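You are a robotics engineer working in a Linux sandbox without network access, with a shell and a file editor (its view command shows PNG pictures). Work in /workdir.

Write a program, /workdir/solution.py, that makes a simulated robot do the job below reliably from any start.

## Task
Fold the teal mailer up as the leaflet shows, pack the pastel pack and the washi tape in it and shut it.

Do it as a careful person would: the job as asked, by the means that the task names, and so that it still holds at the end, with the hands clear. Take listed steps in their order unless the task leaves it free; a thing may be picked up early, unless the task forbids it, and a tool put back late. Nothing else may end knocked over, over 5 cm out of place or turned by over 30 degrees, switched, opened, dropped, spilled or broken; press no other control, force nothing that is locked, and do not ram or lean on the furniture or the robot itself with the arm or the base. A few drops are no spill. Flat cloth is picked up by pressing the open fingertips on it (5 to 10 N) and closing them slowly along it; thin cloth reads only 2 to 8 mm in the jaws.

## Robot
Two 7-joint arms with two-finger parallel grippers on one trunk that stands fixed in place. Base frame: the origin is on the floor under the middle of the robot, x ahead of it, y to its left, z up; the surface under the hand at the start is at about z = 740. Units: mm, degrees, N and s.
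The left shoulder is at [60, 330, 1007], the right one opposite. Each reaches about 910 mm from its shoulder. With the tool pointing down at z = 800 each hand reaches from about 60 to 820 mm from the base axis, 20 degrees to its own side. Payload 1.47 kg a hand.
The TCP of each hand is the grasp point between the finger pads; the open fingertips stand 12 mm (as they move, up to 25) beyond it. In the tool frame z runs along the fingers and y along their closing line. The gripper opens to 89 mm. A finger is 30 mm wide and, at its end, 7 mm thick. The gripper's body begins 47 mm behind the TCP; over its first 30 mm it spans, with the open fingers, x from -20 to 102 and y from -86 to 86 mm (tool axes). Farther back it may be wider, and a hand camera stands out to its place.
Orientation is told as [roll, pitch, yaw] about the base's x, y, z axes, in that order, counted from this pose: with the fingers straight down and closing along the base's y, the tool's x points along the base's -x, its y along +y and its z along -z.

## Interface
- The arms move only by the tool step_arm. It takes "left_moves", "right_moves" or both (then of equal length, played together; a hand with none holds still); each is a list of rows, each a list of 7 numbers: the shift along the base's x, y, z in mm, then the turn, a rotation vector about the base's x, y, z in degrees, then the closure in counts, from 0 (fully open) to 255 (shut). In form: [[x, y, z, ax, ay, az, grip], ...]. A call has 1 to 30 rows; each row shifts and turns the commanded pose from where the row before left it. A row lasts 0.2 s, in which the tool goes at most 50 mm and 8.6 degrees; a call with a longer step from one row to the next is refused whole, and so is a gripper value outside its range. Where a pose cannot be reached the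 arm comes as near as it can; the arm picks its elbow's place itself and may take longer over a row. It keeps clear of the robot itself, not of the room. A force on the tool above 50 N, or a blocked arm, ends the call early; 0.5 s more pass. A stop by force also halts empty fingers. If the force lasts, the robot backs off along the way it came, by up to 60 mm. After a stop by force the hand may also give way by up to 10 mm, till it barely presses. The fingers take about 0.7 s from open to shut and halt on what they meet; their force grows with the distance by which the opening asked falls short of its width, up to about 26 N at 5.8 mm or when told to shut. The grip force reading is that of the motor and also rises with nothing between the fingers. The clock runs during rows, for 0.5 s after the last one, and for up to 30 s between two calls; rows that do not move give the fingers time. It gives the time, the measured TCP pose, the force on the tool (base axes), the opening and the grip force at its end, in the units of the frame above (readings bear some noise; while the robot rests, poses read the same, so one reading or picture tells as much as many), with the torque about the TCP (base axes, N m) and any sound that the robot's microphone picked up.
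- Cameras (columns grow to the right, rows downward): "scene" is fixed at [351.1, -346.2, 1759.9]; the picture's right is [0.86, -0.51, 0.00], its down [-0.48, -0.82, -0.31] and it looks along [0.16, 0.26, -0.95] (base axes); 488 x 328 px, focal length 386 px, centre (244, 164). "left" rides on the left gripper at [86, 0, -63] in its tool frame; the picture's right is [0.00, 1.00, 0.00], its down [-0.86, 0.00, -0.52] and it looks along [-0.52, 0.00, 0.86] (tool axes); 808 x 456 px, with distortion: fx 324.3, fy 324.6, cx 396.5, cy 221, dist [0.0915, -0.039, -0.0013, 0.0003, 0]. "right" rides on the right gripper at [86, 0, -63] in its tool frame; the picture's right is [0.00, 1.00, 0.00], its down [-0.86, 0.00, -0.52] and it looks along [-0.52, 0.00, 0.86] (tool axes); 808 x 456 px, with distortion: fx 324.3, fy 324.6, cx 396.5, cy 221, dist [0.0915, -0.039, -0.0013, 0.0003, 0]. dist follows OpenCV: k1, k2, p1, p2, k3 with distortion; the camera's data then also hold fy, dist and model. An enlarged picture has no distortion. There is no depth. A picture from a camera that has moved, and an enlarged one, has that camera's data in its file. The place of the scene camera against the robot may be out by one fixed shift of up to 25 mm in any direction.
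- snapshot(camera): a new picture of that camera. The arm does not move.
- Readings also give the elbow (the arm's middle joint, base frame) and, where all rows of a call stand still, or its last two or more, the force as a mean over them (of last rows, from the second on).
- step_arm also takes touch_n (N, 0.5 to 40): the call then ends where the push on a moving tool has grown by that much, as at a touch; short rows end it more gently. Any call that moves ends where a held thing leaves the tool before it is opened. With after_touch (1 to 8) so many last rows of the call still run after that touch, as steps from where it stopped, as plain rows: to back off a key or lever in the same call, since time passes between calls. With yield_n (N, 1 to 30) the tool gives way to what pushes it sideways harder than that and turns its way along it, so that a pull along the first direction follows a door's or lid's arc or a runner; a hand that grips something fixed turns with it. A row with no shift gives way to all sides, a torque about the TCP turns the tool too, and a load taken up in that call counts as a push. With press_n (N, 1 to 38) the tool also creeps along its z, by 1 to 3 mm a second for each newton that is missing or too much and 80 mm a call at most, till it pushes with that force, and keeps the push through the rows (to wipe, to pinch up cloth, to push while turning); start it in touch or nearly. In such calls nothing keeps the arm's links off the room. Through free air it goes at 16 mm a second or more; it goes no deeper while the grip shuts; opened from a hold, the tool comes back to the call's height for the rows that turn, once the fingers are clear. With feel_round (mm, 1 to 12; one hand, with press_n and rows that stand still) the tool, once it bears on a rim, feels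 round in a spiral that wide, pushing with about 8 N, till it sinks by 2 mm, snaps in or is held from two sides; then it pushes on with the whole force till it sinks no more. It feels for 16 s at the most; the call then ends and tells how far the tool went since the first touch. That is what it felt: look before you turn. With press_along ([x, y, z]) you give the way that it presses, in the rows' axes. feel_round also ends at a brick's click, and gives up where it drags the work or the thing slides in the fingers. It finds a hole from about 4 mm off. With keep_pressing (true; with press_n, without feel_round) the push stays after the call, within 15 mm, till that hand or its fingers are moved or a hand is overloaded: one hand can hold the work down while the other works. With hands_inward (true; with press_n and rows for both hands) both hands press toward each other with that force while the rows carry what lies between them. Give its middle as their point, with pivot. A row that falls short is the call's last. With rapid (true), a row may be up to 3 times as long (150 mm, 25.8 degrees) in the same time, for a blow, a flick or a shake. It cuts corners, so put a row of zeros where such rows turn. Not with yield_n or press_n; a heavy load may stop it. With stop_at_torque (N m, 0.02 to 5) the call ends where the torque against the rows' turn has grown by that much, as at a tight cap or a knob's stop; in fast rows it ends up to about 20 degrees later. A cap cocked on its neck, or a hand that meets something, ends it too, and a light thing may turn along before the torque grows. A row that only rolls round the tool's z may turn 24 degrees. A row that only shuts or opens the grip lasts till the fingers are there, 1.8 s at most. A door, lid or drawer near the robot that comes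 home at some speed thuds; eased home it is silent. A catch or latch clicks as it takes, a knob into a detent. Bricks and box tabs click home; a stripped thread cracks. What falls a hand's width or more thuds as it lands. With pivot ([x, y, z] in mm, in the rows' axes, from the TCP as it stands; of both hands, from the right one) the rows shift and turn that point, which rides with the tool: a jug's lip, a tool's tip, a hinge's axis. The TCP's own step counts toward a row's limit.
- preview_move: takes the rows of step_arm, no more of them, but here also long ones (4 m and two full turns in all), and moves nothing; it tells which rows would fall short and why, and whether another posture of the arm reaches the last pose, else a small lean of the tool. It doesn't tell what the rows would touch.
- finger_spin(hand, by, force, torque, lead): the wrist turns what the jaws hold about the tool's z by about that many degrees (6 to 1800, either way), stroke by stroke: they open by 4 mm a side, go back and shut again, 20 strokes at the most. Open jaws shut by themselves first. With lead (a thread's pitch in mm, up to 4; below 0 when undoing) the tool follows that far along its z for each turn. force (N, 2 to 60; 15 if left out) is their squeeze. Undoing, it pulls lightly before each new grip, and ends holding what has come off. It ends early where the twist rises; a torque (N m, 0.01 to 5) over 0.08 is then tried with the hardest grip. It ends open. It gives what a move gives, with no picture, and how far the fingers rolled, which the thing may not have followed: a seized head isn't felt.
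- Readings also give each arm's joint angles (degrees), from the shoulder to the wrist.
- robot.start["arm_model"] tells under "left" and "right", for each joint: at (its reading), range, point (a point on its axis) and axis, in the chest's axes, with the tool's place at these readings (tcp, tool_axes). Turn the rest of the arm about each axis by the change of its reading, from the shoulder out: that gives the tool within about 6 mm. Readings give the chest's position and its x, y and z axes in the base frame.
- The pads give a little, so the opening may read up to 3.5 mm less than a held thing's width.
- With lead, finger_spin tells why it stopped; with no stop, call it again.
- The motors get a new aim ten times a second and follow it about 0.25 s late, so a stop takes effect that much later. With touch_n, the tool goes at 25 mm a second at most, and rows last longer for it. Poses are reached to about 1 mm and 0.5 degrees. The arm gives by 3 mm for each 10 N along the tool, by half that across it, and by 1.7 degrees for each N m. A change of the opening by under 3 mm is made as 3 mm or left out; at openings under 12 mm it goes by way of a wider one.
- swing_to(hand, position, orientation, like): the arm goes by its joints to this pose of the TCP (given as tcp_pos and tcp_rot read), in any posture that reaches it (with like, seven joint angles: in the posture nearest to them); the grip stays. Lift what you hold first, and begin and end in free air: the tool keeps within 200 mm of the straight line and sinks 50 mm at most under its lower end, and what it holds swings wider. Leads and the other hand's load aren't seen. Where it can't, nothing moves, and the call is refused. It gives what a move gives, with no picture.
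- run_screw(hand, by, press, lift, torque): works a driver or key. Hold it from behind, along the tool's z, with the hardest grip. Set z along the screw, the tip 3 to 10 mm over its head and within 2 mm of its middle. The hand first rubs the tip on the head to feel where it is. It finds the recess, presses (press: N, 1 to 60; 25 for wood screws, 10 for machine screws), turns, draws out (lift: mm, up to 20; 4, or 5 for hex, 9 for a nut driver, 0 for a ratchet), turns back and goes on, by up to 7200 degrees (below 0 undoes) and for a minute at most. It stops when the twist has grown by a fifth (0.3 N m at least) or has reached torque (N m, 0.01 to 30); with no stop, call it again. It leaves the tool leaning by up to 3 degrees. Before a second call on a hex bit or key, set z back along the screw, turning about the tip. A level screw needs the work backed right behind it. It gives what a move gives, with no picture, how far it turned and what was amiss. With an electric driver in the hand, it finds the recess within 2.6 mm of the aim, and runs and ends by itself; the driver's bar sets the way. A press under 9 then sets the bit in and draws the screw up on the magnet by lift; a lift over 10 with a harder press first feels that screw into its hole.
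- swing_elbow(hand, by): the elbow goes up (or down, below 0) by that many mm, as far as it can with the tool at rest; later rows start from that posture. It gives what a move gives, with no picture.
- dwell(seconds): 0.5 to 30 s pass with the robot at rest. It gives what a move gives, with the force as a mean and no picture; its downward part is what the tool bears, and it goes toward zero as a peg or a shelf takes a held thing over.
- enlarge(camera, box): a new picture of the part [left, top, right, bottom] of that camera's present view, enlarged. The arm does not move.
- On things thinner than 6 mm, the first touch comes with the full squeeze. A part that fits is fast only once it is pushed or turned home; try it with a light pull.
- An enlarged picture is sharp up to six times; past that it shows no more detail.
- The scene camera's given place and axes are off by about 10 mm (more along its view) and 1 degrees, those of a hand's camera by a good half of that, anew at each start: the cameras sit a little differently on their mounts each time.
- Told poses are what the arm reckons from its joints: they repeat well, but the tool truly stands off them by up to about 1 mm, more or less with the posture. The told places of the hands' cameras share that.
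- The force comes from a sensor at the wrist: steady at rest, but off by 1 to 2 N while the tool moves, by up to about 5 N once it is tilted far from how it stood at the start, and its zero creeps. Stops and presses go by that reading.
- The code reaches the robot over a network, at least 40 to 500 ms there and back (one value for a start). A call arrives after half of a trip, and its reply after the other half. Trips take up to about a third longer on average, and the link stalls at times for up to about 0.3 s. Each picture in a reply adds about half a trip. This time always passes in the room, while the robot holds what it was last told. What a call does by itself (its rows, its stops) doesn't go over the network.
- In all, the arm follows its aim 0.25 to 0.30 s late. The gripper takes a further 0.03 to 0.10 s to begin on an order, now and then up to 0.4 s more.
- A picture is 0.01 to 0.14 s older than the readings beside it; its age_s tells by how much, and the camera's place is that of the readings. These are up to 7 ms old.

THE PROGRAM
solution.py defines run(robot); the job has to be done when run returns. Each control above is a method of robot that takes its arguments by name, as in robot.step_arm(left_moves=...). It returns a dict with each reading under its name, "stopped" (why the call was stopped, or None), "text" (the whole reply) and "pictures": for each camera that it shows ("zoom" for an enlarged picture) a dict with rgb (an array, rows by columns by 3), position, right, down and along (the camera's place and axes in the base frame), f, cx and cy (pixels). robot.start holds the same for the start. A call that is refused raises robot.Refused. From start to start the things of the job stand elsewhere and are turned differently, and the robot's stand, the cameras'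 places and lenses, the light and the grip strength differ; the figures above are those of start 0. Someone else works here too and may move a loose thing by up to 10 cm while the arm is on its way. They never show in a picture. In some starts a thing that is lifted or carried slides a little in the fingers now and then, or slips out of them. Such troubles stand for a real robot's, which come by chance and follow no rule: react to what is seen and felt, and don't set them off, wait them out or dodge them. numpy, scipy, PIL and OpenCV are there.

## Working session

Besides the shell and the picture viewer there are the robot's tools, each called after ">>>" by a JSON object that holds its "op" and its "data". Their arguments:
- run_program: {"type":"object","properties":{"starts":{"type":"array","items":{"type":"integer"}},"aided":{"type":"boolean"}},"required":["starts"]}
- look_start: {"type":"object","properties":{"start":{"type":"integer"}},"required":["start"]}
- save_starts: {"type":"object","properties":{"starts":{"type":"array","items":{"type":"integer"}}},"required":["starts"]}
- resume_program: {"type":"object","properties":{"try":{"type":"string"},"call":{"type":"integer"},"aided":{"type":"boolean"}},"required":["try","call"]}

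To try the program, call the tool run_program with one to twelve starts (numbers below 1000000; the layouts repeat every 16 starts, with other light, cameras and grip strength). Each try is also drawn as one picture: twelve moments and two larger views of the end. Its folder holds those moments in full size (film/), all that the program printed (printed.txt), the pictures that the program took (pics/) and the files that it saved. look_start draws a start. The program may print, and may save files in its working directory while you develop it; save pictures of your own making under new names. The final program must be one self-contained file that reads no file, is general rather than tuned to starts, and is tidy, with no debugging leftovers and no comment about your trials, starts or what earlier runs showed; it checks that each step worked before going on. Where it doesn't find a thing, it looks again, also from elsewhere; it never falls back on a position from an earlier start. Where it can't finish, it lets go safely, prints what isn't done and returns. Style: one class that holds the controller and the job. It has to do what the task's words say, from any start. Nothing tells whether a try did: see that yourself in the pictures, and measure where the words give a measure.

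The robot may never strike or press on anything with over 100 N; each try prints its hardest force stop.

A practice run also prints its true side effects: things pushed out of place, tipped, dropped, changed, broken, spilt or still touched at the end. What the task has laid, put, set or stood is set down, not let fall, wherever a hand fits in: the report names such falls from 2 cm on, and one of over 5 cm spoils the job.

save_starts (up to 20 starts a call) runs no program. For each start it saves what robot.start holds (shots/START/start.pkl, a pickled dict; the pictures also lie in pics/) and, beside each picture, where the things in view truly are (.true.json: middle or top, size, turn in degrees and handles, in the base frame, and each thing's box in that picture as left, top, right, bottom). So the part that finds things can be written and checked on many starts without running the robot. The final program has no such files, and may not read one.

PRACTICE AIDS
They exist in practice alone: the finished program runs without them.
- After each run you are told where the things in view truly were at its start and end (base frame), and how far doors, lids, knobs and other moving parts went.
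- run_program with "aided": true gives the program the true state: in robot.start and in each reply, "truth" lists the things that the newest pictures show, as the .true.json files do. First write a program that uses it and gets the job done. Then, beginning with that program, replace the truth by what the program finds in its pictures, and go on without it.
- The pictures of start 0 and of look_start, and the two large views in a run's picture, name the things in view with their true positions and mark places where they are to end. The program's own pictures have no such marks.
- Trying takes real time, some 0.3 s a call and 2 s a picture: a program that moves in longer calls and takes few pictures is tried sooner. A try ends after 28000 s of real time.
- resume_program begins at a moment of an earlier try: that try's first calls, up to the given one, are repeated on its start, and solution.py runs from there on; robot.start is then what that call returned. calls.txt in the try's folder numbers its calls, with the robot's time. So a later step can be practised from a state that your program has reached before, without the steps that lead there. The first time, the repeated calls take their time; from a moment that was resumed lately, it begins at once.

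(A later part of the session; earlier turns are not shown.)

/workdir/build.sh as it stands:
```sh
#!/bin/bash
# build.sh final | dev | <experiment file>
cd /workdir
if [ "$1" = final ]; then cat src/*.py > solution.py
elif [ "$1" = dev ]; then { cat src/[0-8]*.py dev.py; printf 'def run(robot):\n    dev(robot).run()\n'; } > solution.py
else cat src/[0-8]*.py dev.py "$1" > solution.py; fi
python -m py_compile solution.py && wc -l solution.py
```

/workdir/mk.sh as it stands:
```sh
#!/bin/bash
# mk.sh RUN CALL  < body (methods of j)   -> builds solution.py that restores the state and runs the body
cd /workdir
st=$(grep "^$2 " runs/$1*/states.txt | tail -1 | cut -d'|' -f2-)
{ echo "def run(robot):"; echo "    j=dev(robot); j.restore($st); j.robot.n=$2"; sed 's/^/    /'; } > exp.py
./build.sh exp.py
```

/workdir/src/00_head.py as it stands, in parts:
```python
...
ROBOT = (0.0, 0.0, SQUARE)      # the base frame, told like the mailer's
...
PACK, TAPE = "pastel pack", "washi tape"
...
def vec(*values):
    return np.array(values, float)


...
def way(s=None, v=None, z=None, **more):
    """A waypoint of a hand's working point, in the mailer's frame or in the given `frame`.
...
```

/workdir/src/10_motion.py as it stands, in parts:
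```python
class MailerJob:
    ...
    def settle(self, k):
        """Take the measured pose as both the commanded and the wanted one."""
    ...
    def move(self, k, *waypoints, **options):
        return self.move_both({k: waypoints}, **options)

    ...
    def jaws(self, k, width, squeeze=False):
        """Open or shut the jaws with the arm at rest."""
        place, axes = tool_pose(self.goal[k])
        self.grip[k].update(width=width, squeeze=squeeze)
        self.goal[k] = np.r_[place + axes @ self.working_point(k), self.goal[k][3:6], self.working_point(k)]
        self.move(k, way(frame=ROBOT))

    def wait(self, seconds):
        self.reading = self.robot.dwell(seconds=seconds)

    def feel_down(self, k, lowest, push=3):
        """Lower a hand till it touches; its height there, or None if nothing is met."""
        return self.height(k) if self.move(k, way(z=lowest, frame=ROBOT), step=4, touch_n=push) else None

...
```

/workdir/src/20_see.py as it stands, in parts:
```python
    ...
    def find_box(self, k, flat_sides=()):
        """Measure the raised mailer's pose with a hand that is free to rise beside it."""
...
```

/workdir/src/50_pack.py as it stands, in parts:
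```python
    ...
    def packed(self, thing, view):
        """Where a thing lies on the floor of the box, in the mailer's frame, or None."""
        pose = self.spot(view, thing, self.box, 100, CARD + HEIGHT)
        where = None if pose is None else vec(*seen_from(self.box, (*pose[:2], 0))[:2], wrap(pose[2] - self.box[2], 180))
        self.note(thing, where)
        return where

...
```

```bash
cd /workdir && cut -c1-200 $(ls -d runs/* | tail -1)/log.txt | grep "tuck\|shut_lid"
```

```text
193 t387 crease:734<fold_tuck:932 R 18,23,155 F0.0,-0.9,3.8 w0.0 q53,-24,58,116 | d-0,2,0 tf=130
195 t392 crease:737<fold_tuck:932 R 20,30,206 F-0.2,-0.0,0.3 w0.0 q53,-24,66,116 | d-0,1,0 tf=75
196 t394 fold_tuck:933<fold_lid_flaps:917 R 180,-0,240 F-0.2,-0.1,0.4 w0.0 q45,-29,68,107 | d-0,1,0
214 t438 shut_lid:951<step:1039 R -0,95,125 F-0.2,-0.0,0.7 w50.0 q40,-14,59,24 | d-0,0,0
215 t443 shut_lid:952<step:1039 L 0,-66,14 F-0.6,0.5,0.5 w0.0 q39,20,47,52 | d-0,0,0
216 t445 shut_lid:954<step:1039 R 0,29,103 F-0.0,2.4,3.4 w50.0 q44,-13,50,28 | d-0,-2,0 l=49 pack@-51,0,12/176/0 tape@19,-10,12/47/0
217 t447 shut_lid:955<step:1039 L 1,-110,97 F-0.3,0.6,0.9 w0.0 q40,25,46,40 | d-0,-3,0
218 t448 shut_lid:956<step:1039 R -0,25,97 F0.4,1.6,3.3 w50.0 q44,-13,49,28 | d-0,-3,0 l=56
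219 t450 shut_lid:957<step:1039 L 0,-54,93 F-0.2,-2.2,0.2 w0.0 q36,22,43,38 | d-0,-3,0 tf=111
220 t451 shut_lid:958<step:1039 R -0,22,90 F1.4,1.5,10.9 w50.8 q45,-13,48,29 | d-0,-3,0 l=64 tf=113
221 t453 shut_lid:959<step:1039 L 130,-100,150 F-0.3,0.6,0.4 w0.0 q37,5,35,-31 | d-0,-3,0 l=70 tf=103
222 t454 shut_lid:960<step:1039 R -1,17,64 F1.1,-2.5,8.7 w50.8 q44,-12,44,28 | d-0,-3,0 llw=89 l=91 tf=88
223 t458 wait:311<shut_lid:961 R -1,17,64 F1.0,-1.9,8.4 w50.4 q45,-12,44,29 | d-0,-2,0
224 t460 shut_lid:962<step:1039 R 0,16,111 F-0.1,-0.1,0.6 w50.0 q45,-13,51,29 | d-0,-2,0
225 t463 wait:311<shut_lid:963 | d-0,-2,0
226 t464 shut_lid:964<step:1039 R 0,-30,111 F-0.1,0.6,0.5 w50.0 q47,-12,48,34 | d-0,-2,0
227 t468 feel_down:315<shut_lid:965 R 0,-30,63 F0.1,-0.4,1.6 w50.0 q46,-11,41,33 | d-0,-2,0
228 t470 shut_lid:966<step:1039 R 200,-30,200 F0.1,0.1,0.3 w50.0 q34,-20,61,16 | d-0,-2,0
```

```bash
cd /workdir && cut -c1-200 runs/050_start37/log.txt | sed 's/ q[-0-9,]*//g; s/<step:[0-9]*//' | sed -n '14,26p;44,72p;88,94p;120,128p'
```

```text
18 t34 pick:836<set_aside:864 R 312,79,28 F0.2,-0.1,-0.2 w68.8 | d1,-1,0
19 t35 feel_down:315<pick:837 R 312,79,8 F-0.1,0.1,0.0 w68.8 | d1,-1,0
20 t37 jaws:308<pick:838 R 312,79,4 F-0.0,0.2,0.0 w47.2 | d1,-1,0
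21 t38 set_aside:866<make_room:643 R 361,92,20 F-0.1,0.2,-0.3 w47.2 | d1,-1,0 tape@360,91,26/43/0
22 t40 feel_down:315<set_down:847 R 361,92,4 F-0.2,0.2,-0.2 w47.2 | d1,-1,0 tape@360,91,9/43/0
23 t41 jaws:308<set_down:850 R 361,92,5 F-0.2,0.2,-0.1 w54.4 | d1,-1,0
24 t42 set_aside:868<make_room:643 R 360,91,129 F0.1,-0.2,-0.5 w54.4 | d1,-1,0
25 t48 slide_blank:563<prepare:521 L 172,-92,170 F-0.2,0.0,-0.1 w0.0 R 171,91,170 F-0.0,0.2,-0.4 w0.0 | d1,-1,0
   note fit [ 448.2   30.7 -101. ] (127, np.int64(158), array([36., 91.])) err [0.2 0.7 0. ]
28 t50 slide_blank:567<prepare:521 L 172,-92,13 F-0.1,0.0,-0.2 w0.0 R 172,91,12 F0.1,0.0,-0.2 w0.0 | d1,-0,-0
29 t52 feel_down:315<slide_blank:568 L 172,-92,-1 F-0.3,-0.4,0.7 w0.0 | d1,-0,-0
30 t53 feel_down:315<slide_blank:568 R 172,92,-0 F-0.0,0.1,0.5 w0.0 | d1,-0,-0
31 t55 slide_blank:570<prepare:521 L 161,-79,-1 F-0.3,-0.1,-0.2 w0.0 R 160,81,-0 F0.3,0.9,2.0 w0.0 | d1,-0,-0
51 t87 raise_front_and_back:690<fold_box:648 L 65,41,123 F-4.6,-2.2,-5.9 w3.2 R 113,101,0 F-2.7,1.5,17.5 w90.0 | d0,52,-1 tilt79 bw=78 fw=4
52 t88 raise_front_and_back:694<fold_box:648 L 65,42,122 F-2.9,-3.6,-2.2 w3.2 R 113,101,0 F-2.6,1.4,17.3 w90.0 | d0,53,-1 tilt79
53 t88 raise_front_and_back:694<fold_box:648 L 65,42,122 F-1.6,-4.9,0.5 w3.2 R 114,101,0 F-2.5,2.0,17.1 w90.0 | d0,53,-1 tilt79
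54 t89 raise_front_and_back:694<fold_box:648 L 65,43,122 F-0.6,-6.0,3.8 w3.2 R 114,101,0 F-2.5,2.3,17.0 w90.0 | d0,53,-1 tilt80
55 t90 raise_front_and_back:694<fold_box:648 L 65,43,122 F0.6,-6.1,7.6 w3.2 R 114,101,-0 F-2.3,1.9,16.9 w90.0 | d0,53,-1 tilt80
56 t92 raise_front_and_back:695<fold_box:648 L 64,47,122 F-0.7,-2.4,6.4 w2.8 R 260,151,160 F-0.5,0.2,0.4 w88.8 | d0,59,-0 tilt79
57 t95 raise_front_and_back:696<fold_box:648 L 64,148,102 F-1.1,5.5,13.8 w2.8 | d-1,113,-0 tilt125 bw=125 fw=-28
58 t99 wait:311<raise_front_and_back:697 L 64,148,101 F-1.0,5.6,13.2 w2.8 | d-1,113,-0 tilt125
59 t102 raise_front_and_back:698<fold_box:648 L 64,42,118 F-0.1,0.2,-0.4 w2.8 | d-1,65,1 tilt69 bw=69 fw=-14
60 t105 raise_front_and_back:700<fold_box:648 L 64,-77,3 F0.1,-0.8,1.5 w2.8 | d0,-15,-0 bw=57 fw=88
61 t107 raise_front_and_back:703<fold_box:648 L 64,-60,3 F-0.4,-0.4,0.9 w2.8 | d-1,2,0
62 t109 raise_front_and_back:704<fold_box:648 L 64,-60,3 F0.1,0.1,1.1 w3.2 | d0,2,0 fw=121
63 t113 wait:311<raise_front_and_back:705 | d0,2,0
64 t115 raise_front_and_back:706<fold_box:648 L 64,-60,3 F-0.5,-0.7,0.2 w2.8 | d-1,2,0 bw=60 fw=79
65 t120 crease:734<fold_ear:750 R 61,45,28 F1.0,-1.2,0.9 w0.0 | d-2,3,1 bw=57 rbe=149
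66 t124 wait:311<crease:735 | d-1,3,1
67 t127 crease:737<fold_ear:750 R 115,52,28 F-0.0,-0.2,0.8 w0.0 | d-1,2,0 rbe=85
   note crease [-1.  -0.4  0.4]
68 t128 fold_ear:751 R 190,51,75 F0.4,-0.4,0.6 w0.0 | d-1,2,0
69 t133 crease:734<fold_ear:750 R 62,-33,28 F1.0,0.3,0.6 w0.0 | d-1,2,0 rfe=156
70 t137 wait:311<crease:735 | d-1,2,0
71 t139 crease:737<fold_ear:750 R 115,-40,28 F0.2,-0.4,0.9 w0.0 | d-1,2,0 rfe=89
   note crease [ 0.9 -0.2  0. ]
72 t140 fold_ear:751 R 190,-41,75 F-0.0,-0.6,0.6 w0.0 | d-1,2,0
73 t144 hold_front:722<fold_box:651 R 64,-60,3 F-0.1,-0.2,0.1 w40.0 | d-1,2,0
74 t146 jaws:308<hold_front:724 R 64,-60,2 F0.2,-0.8,0.3 w3.2 | d0,1,0
75 t147 jaws:308<release_front:728 L 64,-61,3 F-0.0,0.2,-0.2 w40.0 | d0,2,-1
76 t148 release_front:730<fold_box:652 L 154,-71,90 F0.3,0.2,0.2 w40.0 | d1,2,-1
77 t150 fold_box:653 L 229,-59,201 F-0.1,-0.1,-0.2 w40.0 | d1,2,-1
91 t186 raise_side:762 L 79,-0,86 F4.2,0.0,1.4 w0.0 | d3,3,-1 lbe=95 lfe=94 liw=12 low=91 lwt=31
92 t189 wait:311<raise_side:763 | d3,3,-1
93 t190 raise_side:764 L 190,-1,150 F0.1,-0.2,0.2 w0.0 | d0,2,0 lfe=90 liw=1 low=48 lwt=14
94 t192 fold_box:658 R 64,-60,2 F0.1,-0.6,0.2 w2.8 | d2,3,-1 fw=75 lbe=83
95 t194 jaws:308<release_front:728 R 64,-61,3 F-0.1,-0.4,-0.1 w40.0 | d2,3,-1 fw=69
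96 t196 release_front:730<fold_box:659 R 163,-77,90 F-0.3,-0.7,0.1 w40.0 | d2,3,-1
97 t197 gather_ears:768<fold_box:660 R 96,7,74 F-0.7,-0.1,-0.3 w74.8 | d2,3,-1
123 t246 raise_side:762 R 80,2,86 F4.2,0.0,2.0 w0.0 | d-1,1,0 riw=11 row=90 rwt=32
124 t249 wait:311<raise_side:763 | d-1,1,0
125 t250 raise_side:764 R 190,1,150 F0.2,-0.1,0.6 w0.0 | d2,-0,0 riw=1 rwt=15
126 t257 roll_side:777 R 95,-3,95 F1.1,0.7,-0.1 w60.0 | d1,-0,0 riw=5 rwt=23
127 t258 roll_side:777 R 44,-4,40 F-0.2,0.6,2.2 w60.4 | d2,-0,0 riw=16 rwt=100
128 t260 roll_side:779 R 69,-3,16 F0.5,1.1,2.0 w38.8 | d1,-0,0 riw=55 #stopped in row 4 (right hand): the held thing left the tool; the commanded pose is now the measured one
129 t261 roll_side:779 L 55,-62,3 F1.5,-2.5,-0.8 w3.2 R 69,-4,17 F1.3,1.9,1.6 w39.2 | d2,-0,0
130 t263 roll_side:781 R 83,-5,21 F2.9,2.7,0.0 w25.6 | d2,-0,0 riw=87 rwt=79
131 t264 roll_side:785 R 93,-6,23 F3.6,2.1,-0.2 w9.6 | d1,-0,0 riw=107 rwt=73
```

```bash
cd /workdir && grep "put_in\|set_down\|pack_things" runs/050_start34/log.txt | cut -c1-170 | sed 's/ q[-0-9,]*//g' | head -16; ./mk.sh 050_start34 149 <<'EOF'
j.robot.n=160; j.box=vec(485.7,-46,-89.8); k=-1; j.grip[k].update(width=50,squeeze=True,deep=0); j.goal[k][3]=40; j.settle(k)
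j.move(k, way(z=25, frame=ROBOT), way(275, -10, turn=0), way(220), way(200, -10, 90), way(40), step=25)
j.jaws(k,70); j.wait(1); j.move(k,way(z=100))
j.packed(PACK,j.find_box(k))
for (s0,v0),(s1,v1),t0,t1,press in (((40,-5),(10,-5),10,10,4),((10,-5),(10,-5),10,0,4),((10,-5),(52,-5),0,10,8),((52,-5),(52,-10),10,10,4)):
    j.move(k,way(s0,v0,100,turn=t0,width=20),way(z=30)); z=j.feel_down(k,10,push=2)
    j.move(k,way(z=z-press*.5)); j.move(k,way(s1,v1,turn=t1),step=6); j.move(k,way(z=100))
EOF
```

```text
22 t42 feel_down:315<set_down:847 L 210,161,4 F-0.7,0.2,-0.1 w50.0 | d-1,0,-0 pack@-219,156,9/-55/0
23 t43 jaws:308<set_down:850 L 211,161,5 F-0.3,-0.0,-0.2 w57.2 | d-1,0,-0
35 t61 feel_down:315<set_down:847 R 416,-115,3 F0.1,0.4,0.0 w46.4 | d-1,0,-0 tape@416,-115,9/-2/0
36 t62 jaws:308<set_down:850 R 415,-116,4 F0.0,0.3,0.1 w54.4 | d-1,0,-0
150 t296 find_box:496<pack_things:873 L 67,-41,292 F-0.5,0.1,0.6 w88.8 | d-1,-1,-0
151 t298 find_box:496<pack_things:873 L 39,-36,279 F-0.6,-0.0,0.3 w88.8 | d-1,-1,-0
153 t300 retire:897<pack_things:874 L 260,-30,279 F-0.5,0.2,0.5 w88.8 | d-2,-2,-0
154 t304 pick:825<put_in:900 L 387,57,129 F-0.2,0.5,0.4 w88.8 | d-2,-2,-0
155 t306 pick:826<put_in:900 L 387,57,44 F-0.9,0.7,0.3 w88.8 | d-2,-2,-0
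157 t308 pick:825<put_in:900 L 425,117,129 F-0.5,0.5,0.8 w88.8 | d-2,-2,-0
158 t309 pick:826<put_in:900 L 425,116,44 F-0.6,0.4,0.5 w88.8 | d-2,-2,-0
160 t310 pick:836<put_in:900 L 426,114,28 F-0.6,-0.0,0.7 w72.0 | d-2,-2,-0
163 t320 put_in:903<pack_things:875 L 130,-10,89 F-0.3,0.3,-0.3 w50.0 | d-2,-2,-0 pack@-130,-0,95/-179/0
164 t321 put_in:903<pack_things:875 L 13,-10,89 F-0.8,0.7,-0.2 w50.0 | d-2,-2,-0 pack@-13,1,96/180/0
165 t326 feel_down:315<set_down:847 L 12,-11,5 F-0.3,0.6,1.1 w50.0 | d-1,-2,-0 pack@-12,0,12/180/0
166 t328 jaws:308<set_down:850 L 12,-11,7 F-0.3,0.4,0.9 w57.2 R 229,-20,160 F-0.2,0.0,0.5 w0.0 | d-1,-2,-0
1054 solution.py
```

```bash
cd /workdir && ls && wc -l src/*.py && cat build.sh mk.sh dev.py && cat src/00_head.py src/10_motion.py
```

```text
__pycache__
build.sh
dev.py
ds.py
e1.py
e10.py
e11.py
e12.py
e13.py
e14.py
e15.py
e16.py
e17.py
e18.py
e2.py
e3.py
e4.py
e5.py
e6.py
e7.py
e8.py
e9.py
exp.py
fv.py
lib0.py
lib1.py
lib2.py
lib3.py
lib4.py
mk.sh
mont.py
mounts.pkl
pics
probe.txt
runs
shots
solution.py
src
start0
tab.py
tmp.png
topv.py
vis.py
vt.py
vt2.py
  179 src/00_head.py
  151 src/10_motion.py
  175 src/20_see.py
  139 src/30_lay.py
  152 src/40_fold.py
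  111 src/50_pack.py
   79 src/60_shut.py
    2 src/90_run.py
  988 total
#!/bin/bash
# build.sh final | dev | <experiment file>
cd /workdir
if [ "$1" = final ]; then cat src/*.py > solution.py
elif [ "$1" = dev ]; then { cat src/[0-8]*.py dev.py; printf 'def run(robot):\n    dev(robot).run()\n'; } > solution.py
else cat src/[0-8]*.py dev.py "$1" > solution.py; fi
python -m py_compile solution.py && wc -l solution.py
#!/bin/bash
# mk.sh RUN CALL  < body (methods of j)   -> builds solution.py that restores the state and runs the body
cd /workdir
st=$(grep "^$2 " runs/$1*/states.txt | tail -1 | cut -d'|' -f2-)
{ echo "def run(robot):"; echo "    j=dev(robot); j.restore($st); j.robot.n=$2"; sed 's/^/    /'; } > exp.py
./build.sh exp.py
import sys, pickle
np.set_printoptions(precision=1,suppress=True,linewidth=250)
class Spy:
    """logs every call with the truth, if there is one"""
    def __init__(s,robot):
        s.r=robot; s.start=robot.start; s.Refused=robot.Refused; s.n=0; s.T={}; s.A={}; s.f=open('log.txt','w'); s.job=None; s.t=0; s.eat(robot.start); s.P={}
    def eat(s,r):
        for t in r.get('truth',[]) or []: s.T[t['name'].replace('teal mailer ','')]=t
    def log(s,*a): print(*a,file=s.f,flush=True)
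    def __getattr__(s,name):
        def call(**kw):
            fr=sys._getframe(1); st=[]
            while fr:
                if fr.f_code.co_name not in('play','move','move_both','<listcomp>','<dictcomp>','<module>','run','_run_code','run_path','_run_module_code','_run_module_as_main','look'): st.append((fr.f_code.co_name,fr.f_lineno))
                fr=fr.f_back
            s.n+=1; tag='<'.join(f'{a}:{b}' if i<2 else a for i,(a,b) in enumerate(st[:2]))
            try: r=getattr(s.r,name)(**kw)
            except Exception as e: s.log(s.n,tag,'REFUSED',e); raise
            s.eat(r); j=s.job; s.t=r.get('time_s',s.t)
            if name=='snapshot': return r
            o=[s.n,'t%.0f'%s.t,tag]
            fr=j.box if j.box is not None else ROBOT; old=j.reading; j.reading=r
            for k in HAND:
                if HAND[k]+'_moves' in kw or kw.get('hand')==HAND[k] or np.linalg.norm(j.force(k))>6:
                    p=seen_from(fr,j.tip(k))*(k,1,1); F=j.force(k)@turned((0,0,fr[2]))*(k,1,1); q=j.read(k,'joint angles')
                    o+=[HAND[k][0].upper(),'%.0f,%.0f,%.0f'%tuple(p),'F%.1f,%.1f,%.1f'%tuple(F),'w%.1f'%j.opening(k),'q%d,%d,%d,%d'%(q[0],q[2],q[5],q[6])]
            j.reading=old
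            if 'teal mailer' in s.T:
                m=s.T['teal mailer']; d=seen_from(fr,m['centre']); o+=['| d%.0f,%.0f,%.0f'%(d[0],d[1],wrap(m['yaw']-fr[2]))+(' tilt%d'%m['tilt'] if m['tilt']>2 else '')]
                for k,t in sorted(s.T.items()):
                    if 'now' in t and abs(t["now"]-s.A.get(k,0))>1.9: s.A[k]=t['now']; o.append(''.join(w[0] for w in k.split())+'=%.0f'%t['now'])
                for k in (PACK,TAPE):
                    if k in s.T:
                        t=s.T[k]; c=np.array(t['centre']+[t['yaw'],t['tilt']])
                        if k not in s.P or abs(c-s.P[k]).max()>2.5: s.P[k]=c; o.append(k.split()[1]+'@%.0f,%.0f,%.0f'%tuple(seen_from(fr,c[:3]))+'/%.0f/%.0f'%(wrap(c[3]-fr[2]),c[4]))
            o+=['#'+l[:110] for l in r['text'].split('\n') if not l.startswith(('left_','right_','chest','time_s','stops so far')) and 'joints allow' not in l and 'as much as was asked' not in l]
            s.log(*o); return r
        return call
class Dev(MailerJob):
    def note(self,*a): self.robot.log('   note',*a)
    def fit_mailer(self,views,pose,flat_sides=None,calibrate=False):
        self.quality=None; p=super().fit_mailer(views,pose,flat_sides,calibrate); m=self.robot.T.get('teal mailer')
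        self.note('fit',p,self.quality,'err',None if p is None or m is None else p-(*m['centre'][:2],m['yaw']))
        if flat_sides is not None or p is None: pickle.dump(([{a:b for a,b in v.items() if a!='teal'} for v in views],pose,flat_sides,m),open('fit%03d.pkl'%self.robot.n,'wb'))
        return p
    def state(self): return dict(box=None if self.box is None else self.box.tolist(),edge=self.edge,things={k:None if v is None else v.tolist() for k,v in self.things.items()},mount={k:v.tolist() for k,v in self.mount.items()},grip=self.grip,yaw={k:float(self.goal[k][3]) for k in HAND})
    def restore(self,st):
        self.box=np.array(st['box']); self.edge=st['edge']; self.things={k:np.array(v) for k,v in st['things'].items()}; self.mount={k:np.array(v) for k,v in st['mount'].items()}; self.grip=st['grip']
        for k in HAND: self.goal[k][3]=st['yaw'][k]; self.settle(k)
def marked(name):
    def step(self,*a,**k):
        with open('states.txt','a') as f: print(self.robot.n,name,a,'|',repr(self.state()).replace('np.float64',''),file=f)
        return getattr(MailerJob,name)(self,*a,**k)
    setattr(Dev,name,step)
for _n in('fold_box','raise_side','roll_side','pack_things','fold_lid_flaps','shut_lid','fold_ear'): marked(_n)
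def dev(robot):
    s=Spy(robot)
    if 'left_tcp_pos' not in robot.start: s.start=robot.dwell(seconds=.5)
    s.job=Dev(s); return s.job
"""Fold the teal mailer, pack the pastel pack and the washi tape in it and shut it.

Units are mm, degrees, N and s. The mailer's frame has its origin under the middle of its base,
u along the front wall, v toward the lid and z up from the table. A side, and the hand on that side,
is k = -1 (left) or +1 (right); s = k * u is the distance toward a hand's own side.
"""
import cv2
import numpy as np
from scipy.optimize import least_squares, minimize
from scipy.spatial.transform import Rotation

# ---- Robot
HAND = {-1: "left", 1: "right"}
LEAD = -1                       # the hand that takes the front wall first
OPEN = 88.8                     # widest opening of the jaws
FINGERS_DOWN = np.diag([-1.0, 1.0, -1.0])

# ---- Table
TABLE = 740.0
SQUARE = -90.0                  # the mailer's heading with its front wall toward the robot
ROBOT = (0.0, 0.0, SQUARE)      # the base frame, told like the mailer's
WORK_X, WORK_Y = 480.0, 43.0 * LEAD

# ---- Mailer
CARD = 2.5
HALF_DEPTH = 61.5               # from the base's middle to the front and back creases
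WALL = 63.5
NOTCH = (160.5, 79.5)           # where a fingertip fits between an ear and a side flap
PINCH = WALL - 26               # from the fingertips that hold the front wall to its crease
# Right half of the flat blank's outline, from the front edge round to the end of the tuck flap.
OUTLINE = [(0, -125), (95.5, -125), (128, -121), (153.5, -107), (153.5, -64.5), (166, -59.5), (230.5, -56.5),
           (230.5, 56.5), (166, 59.5), (153.5, 64.5), (153.5, 107), (128, 121), (90, 125), (106, 133),
           (119, 144), (129, 157), (142, 178), (142, 220), (88, 238.5), (83, 248), (83, 284), (78, 294),
           (68, 301.5), (60, 303.5), (0, 303.5)]

# ---- Things to pack
PACK, TAPE = "pastel pack", "washi tape"
SIZE = {PACK: (50.0, 100.0), TAPE: (47.0, 47.0)}
HEIGHT = 18.0
GRIP_SHIFT = {PACK: 14.0, TAPE: 0.0}    # the pack is taken off its middle, so that the wrist stays clear of the lid
LIKENESS = {PACK: 0.6, TAPE: 0.52}      # least correlation with the pattern of its top face
STRIPES = [(-17.3, (245, 205, 30)), (-10.4, (210, 45, 40)), (-3.5, (120, 60, 150)),
           (3.5, (40, 160, 150)), (10.4, (220, 180, 120)), (17.3, (40, 38, 36))]


def vec(*values):
    return np.array(values, float)


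def sind(angle):
    return np.sin(np.radians(angle))


def cosd(angle):
    return np.cos(np.radians(angle))


def wrap(angle, period=360):
    return (angle + period / 2) % period - period / 2


def turned(rotvec):
    return Rotation.from_rotvec(rotvec, degrees=True).as_matrix()


def placed(frame, points):
    """Base-frame places of points that are given in a frame (x, y, heading) on the table."""
    return np.asarray(points, float) @ turned((0, 0, frame[2])).T + vec(frame[0], frame[1], TABLE)


def seen_from(frame, points):
    """The inverse of placed."""
    return (np.asarray(points, float) - vec(frame[0], frame[1], TABLE)) @ turned((0, 0, frame[2]))


def rectangle(half_u, half_v):
    return np.array([(-half_u, -half_v), (half_u, -half_v), (half_u, half_v), (-half_u, half_v)], float)


def at_height(polygon, z):
    return np.column_stack([polygon, np.full(len(polygon), z)])


def blank_outline():
    half = np.array(OUTLINE, float)
    return np.vstack([half, half[-2:0:-1] * (-1, 1)])


def edge_points(polygon, z, spacing=8.0):
    """Points along an anticlockwise polygon at height z, clear of its corners, and their outward normals."""
    points, normals = [], []
    for a, b in zip(polygon, np.roll(polygon, -1, axis=0)):
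        length = np.linalg.norm(b - a)
        along = (b - a) / length
        for step in np.linspace(7, length - 7, int(length / spacing)) if length > 20 else ():
            points.append((*(a + step * along), z))
            normals.append((along[1], -along[0], 0))
    return np.array(points), np.array(normals)


def finger_reach(width):
    """How far the fingertips stand beyond the TCP at this opening: they swing on links."""
    return np.sqrt(55.0 ** 2 - (width / 2 - 8.9) ** 2) - 29.6


def tool_pose(goal):
    """TCP place and axes for a goal [place (3), yaw, lean along x and y, working point in the tool (3)]."""
    axes = turned((-goal[5], goal[4], 0)) @ turned((0, 0, goal[3])) @ FINGERS_DOWN
    return goal[:3] - axes @ goal[6:], axes


def way(s=None, v=None, z=None, **more):
    """A waypoint of a hand's working point, in the mailer's frame or in the given `frame`.

    turn: where the hand's camera stands: 0 front, 90 inward, 180 toward the lid, 270 outward.
    out, ahead: how far the hand's body leans toward its own side and toward the lid.
    finger: 1 works with the tip of the finger that is inward at turn 0, not with the middle of the tips.
    deep: works with a point that much beyond the tips.
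    width: the opening; with squeeze, the jaws are told to shut on something that wide.
    What is left out stays as it is, but naming `turn` clears the leans, `finger` and `deep`.
    """
    fields = dict(out=0, ahead=0, finger=0, deep=0) if "turn" in more else {}
    fields.update({"squeeze": False} if "width" in more else {}, s=s, v=v, z=z, **more)
    return {name: value for name, value in fields.items() if value is not None}


def project(view, points, mount=None):
    """Pixels of base-frame points in a view; the mount corrects the camera's told place and axes."""
    mount = view["mount"] if mount is None else mount
    local = ((np.asarray(points) - view["position"]) @ view["axes"] - mount[:3]) @ turned(mount[3:])
    depth = np.maximum(local[..., 2], 1e-3)
    x, y = local[..., 0] / depth, local[..., 1] / depth
    k1, k2, p1, p2, k3 = view["dist"]
    r2 = np.minimum(x * x + y * y, 2.4)
    gain = 1 + r2 * (k1 + r2 * (k2 + r2 * k3))
    x, y = x * gain + 2 * p1 * x * y + p2 * (r2 + 2 * x * x), y * gain + p1 * (r2 + 2 * y * y) + 2 * p2 * x * y
    return np.clip(np.stack([view["f"] * x + view["cx"], view["fy"] * y + view["cy"]], -1), -9999, 9999)


def sample(image, pixels, outside=0.0):
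    """An image's values at a grid of pixels."""
    pixels = pixels.astype(np.float32)
    return cv2.remap(image, pixels[..., 0], pixels[..., 1], cv2.INTER_LINEAR, borderValue=(outside,) * 3)


def top_view(view, image, frame, half, step, z):
    """An image of a view as it lies on the level z, round the origin of a frame."""
    u, v = np.meshgrid(*(np.arange(-h, h + step / 2, step) for h in half))
    return sample(image, project(view, placed(frame, np.stack([u, v, np.full_like(u, z)], -1))))


def tealness(rgb):
    """From -1 (surely not the mailer) to 1 (surely the mailer), with its brown cut edges bridged."""
    r, g, b = cv2.split(cv2.GaussianBlur(rgb.astype(np.float32), (0, 0), 0.7))
    teal = np.clip((((g + b) / 2 - r) / (r + g + b + 30) - 0.04) / 0.10, -1, 1)
    return cv2.morphologyEx(teal, cv2.MORPH_CLOSE, cv2.getStructuringElement(cv2.MORPH_ELLIPSE, (9, 9)))


def colouring(thing, rgb):
    """What a thing is matched by, little changed by shadows: pinkness for the tape, hues for the pack."""
    r, g, b = cv2.split(rgb.astype(np.float32))
    total = r + g + b + 50
    if thing == TAPE:
        return np.clip((r + b - 2 * g) / total, 0, 0.12)
    return cv2.merge([(r - g) / total, (b - g) / total, 0.15 * np.log(total / 600)])


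def pattern(thing):
    """The colouring of a thing's top face, at one pixel a millimetre."""
    if thing == TAPE:
        ring = abs(np.hypot(*np.mgrid[-32:33, -32:33]) - 19.5) < 4.5
        return cv2.GaussianBlur(np.float32(ring), (0, 0), 1)
    along, across = np.mgrid[-48:49, -24:25]
    face = np.full((*along.shape, 3), (245, 240, 225), np.uint8)
    for offset, colour in STRIPES:
        face[(abs(across - offset) < 3) & (abs(along + 7) < 25.5)] = colour
    return colouring(thing, cv2.GaussianBlur(face, (0, 0), 1))


class MailerJob:
    """The controller of both arms, and the job. A step that fails its check raises RuntimeError."""

    def __init__(self, robot):
        self.robot = robot
        self.reading = robot.start
        self.box = None             # the mailer's pose (x, y, heading)
        self.edge = None            # x of the table's front edge
        self.things = {}            # last seen pose of the pack and of the tape
        self.clicks = 0             # how many the microphone has picked up
        self.mount = {k: np.zeros(6) for k in HAND}
        self.grip = {k: dict(width=OPEN, squeeze=False, finger=0, deep=0) for k in HAND}
        self.aim = {}               # the TCP pose that the robot was last told
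        self.goal = {}              # where the working point is meant to be, see tool_pose
        for k in HAND:
            self.settle(k)

    # ------------------------------------------------------------------ moving and feeling

    def read(self, k, name):
        return np.array(self.reading[f"{HAND[k]}_{name}"], float)

    def force(self, k):
        return self.read(k, "wrist_force")

    def opening(self, k):
        return float(self.read(k, "grip_width"))

    def measured(self, k):
        axes = Rotation.from_euler("xyz", self.read(k, "tcp_rot"), degrees=True).as_matrix() @ FINGERS_DOWN
        return self.read(k, "tcp_pos"), axes

    def working_point(self, k):
        grip = self.grip[k]
        return vec(0, k * grip["finger"] * grip["width"] / 2, finger_reach(grip["width"]) + grip["deep"])

    def tip(self, k):
        """Where the working point truly is, in the base frame."""
        place, axes = self.measured(k)
        return place + axes @ self.working_point(k)

    def height(self, k):
        return self.tip(k)[2] - TABLE

    def settle(self, k):
        """Take the measured pose as both the commanded and the wanted one."""
        self.aim[k] = self.measured(k)
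        axes = self.aim[k][1]
        back = -axes[:, 2]
        lean = back[:2] * np.degrees(np.arccos(min(back[2], 1.0))) / max(np.linalg.norm(back[:2]), 1e-9)
        upright = turned((lean[1], -lean[0], 0)) @ axes @ FINGERS_DOWN
        near = self.goal[k][3] if k in self.goal else 0.0
        yaw = near + wrap(np.degrees(np.arctan2(upright[1, 0], upright[0, 0])) - near)
        self.goal[k] = np.r_[self.tip(k), yaw, lean, self.working_point(k)]

    def next_goal(self, k, goal, waypoint):
        """The goal that a waypoint makes of the one before it."""
        frame = waypoint.get("frame", self.box)
        self.grip[k].update({name: waypoint[name] for name in self.grip[k] if name in waypoint})
        twist, axes = wrap(frame[2] - SQUARE), turned((0, 0, frame[2]))[:2, :2]
        u, v, z = seen_from(frame, goal[:3])
        lean_u, lean_v = goal[4:6] @ axes
        f = {**dict(s=k * u, v=v, z=z, turn=k * (twist - goal[3]), out=k * lean_u, ahead=lean_v), **waypoint}
        return np.r_[placed(frame, (k * f["s"], f["v"], f["z"])), twist - k * f["turn"],
                     axes @ (k * f["out"], f["ahead"]), self.working_point(k)]

    def closure(self, k):
        return 255 if self.grip[k]["squeeze"] else int(round(255 * (1 - self.grip[k]["width"] / OPEN)))

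    def move(self, k, *waypoints, **options):
        return self.move_both({k: waypoints}, **options)

    def move_both(self, paths, step=38, **options):
        """Lead the hands through their waypoints together; True if a touch that was asked for ended it."""
        targets = []
        if any(np.linalg.norm(tool_pose(self.goal[k])[0] - self.aim[k][0]) > 2 for k in HAND):
            targets.append({k: (*tool_pose(self.goal[k]), self.closure(k)) for k in HAND})
        for i in range(max(map(len, paths.values()))):
            before = dict(self.goal)
            for k, waypoints in paths.items():
                if i < len(waypoints):
                    self.goal[k] = self.next_goal(k, before[k], waypoints[i])
            change = {k: self.goal[k] - before[k] for k in HAND}
            rows = max(max(np.linalg.norm(tool_pose(self.goal[k])[0] - tool_pose(before[k])[0]) / step,
                           np.linalg.norm(change[k][3:6]) / 8) for k in HAND)
            for part in np.linspace(0, 1, max(int(np.ceil(rows - 1e-6)), 1) + 1)[1:]:
                targets.append({k: (*tool_pose(before[k] + part * change[k]), self.closure(k)) for k in HAND})
        return self.play(targets, list(paths), options)

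    def play(self, targets, movers, options):
        """Send TCP poses and closures as rows, and deal with what stops them."""
        while targets:
            batch, targets = targets[:30], targets[30:]
            rows = {}
            for k in HAND:
                if k in movers or np.linalg.norm(batch[-1][k][0] - self.aim[k][0]) > 1:
                    poses = [self.aim[k]] + [target[k] for target in batch]
                    rows[f"{HAND[k]}_moves"] = [
                        [*(b[0] - a[0]).tolist(), *Rotation.from_matrix(b[1] @ a[1].T).as_rotvec(degrees=True).tolist(),
                         b[2]] for a, b in zip(poses, poses[1:])]
                    self.aim[k] = poses[-1][:2]
            self.reading = self.robot.step_arm(**rows, **options)
            text = self.reading["text"]
            self.clicks += text.count("click")
            if not self.reading["stopped"] and "out of reach" not in text:
                continue
            self.aim = {k: self.measured(k) for k in HAND}
            if "left the tool" in text and not any(self.lost(k) for k in HAND):
                gaps = [sum(np.linalg.norm(target[k][0] - self.aim[k][0]) + 300 * np.linalg.norm(
                    target[k][1] - self.aim[k][1]) for k in movers) for target in batch]
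                targets = batch[int(np.argmin(gaps)):] + targets
                continue
            for k in movers:
                self.settle(k)
            if "as much as was asked" in text:
                return True
            raise RuntimeError(self.reading["stopped"] or "a pose is out of reach")
        return False

    def lost(self, k):
        """Whether a hand that should hold something has shut on nothing."""
        return self.grip[k]["squeeze"] and self.opening(k) < 0.4 * self.grip[k]["width"]

    def jaws(self, k, width, squeeze=False):
        """Open or shut the jaws with the arm at rest."""
        place, axes = tool_pose(self.goal[k])
        self.grip[k].update(width=width, squeeze=squeeze)
        self.goal[k] = np.r_[place + axes @ self.working_point(k), self.goal[k][3:6], self.working_point(k)]
        self.move(k, way(frame=ROBOT))

    def wait(self, seconds):
        self.reading = self.robot.dwell(seconds=seconds)

    def feel_down(self, k, lowest, push=3):
        """Lower a hand till it touches; its height there, or None if nothing is met."""
        return self.height(k) if self.move(k, way(z=lowest, frame=ROBOT), step=4, touch_n=push) else None

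    def swing(self, k, frame, s, v, z, turn):
        """Take a hand through free air into the arm's usual posture, fingers down, with the TCP at a place."""
        yaw = wrap(frame[2] - SQUARE) - k * turn
        self.reading = self.robot.swing_to(hand=HAND[k], position=placed(frame, (k * s, v, z)).tolist(),
                                           orientation=[0, 0, float(wrap(yaw))],
                                           like=[50, -15, -30, 120, -8, 75, float(-k * yaw - 150)])
        self.goal[k][3] = yaw
        self.settle(k)

    @staticmethod
    def check(holds, trouble):
        if not holds:
            raise RuntimeError(trouble)
```

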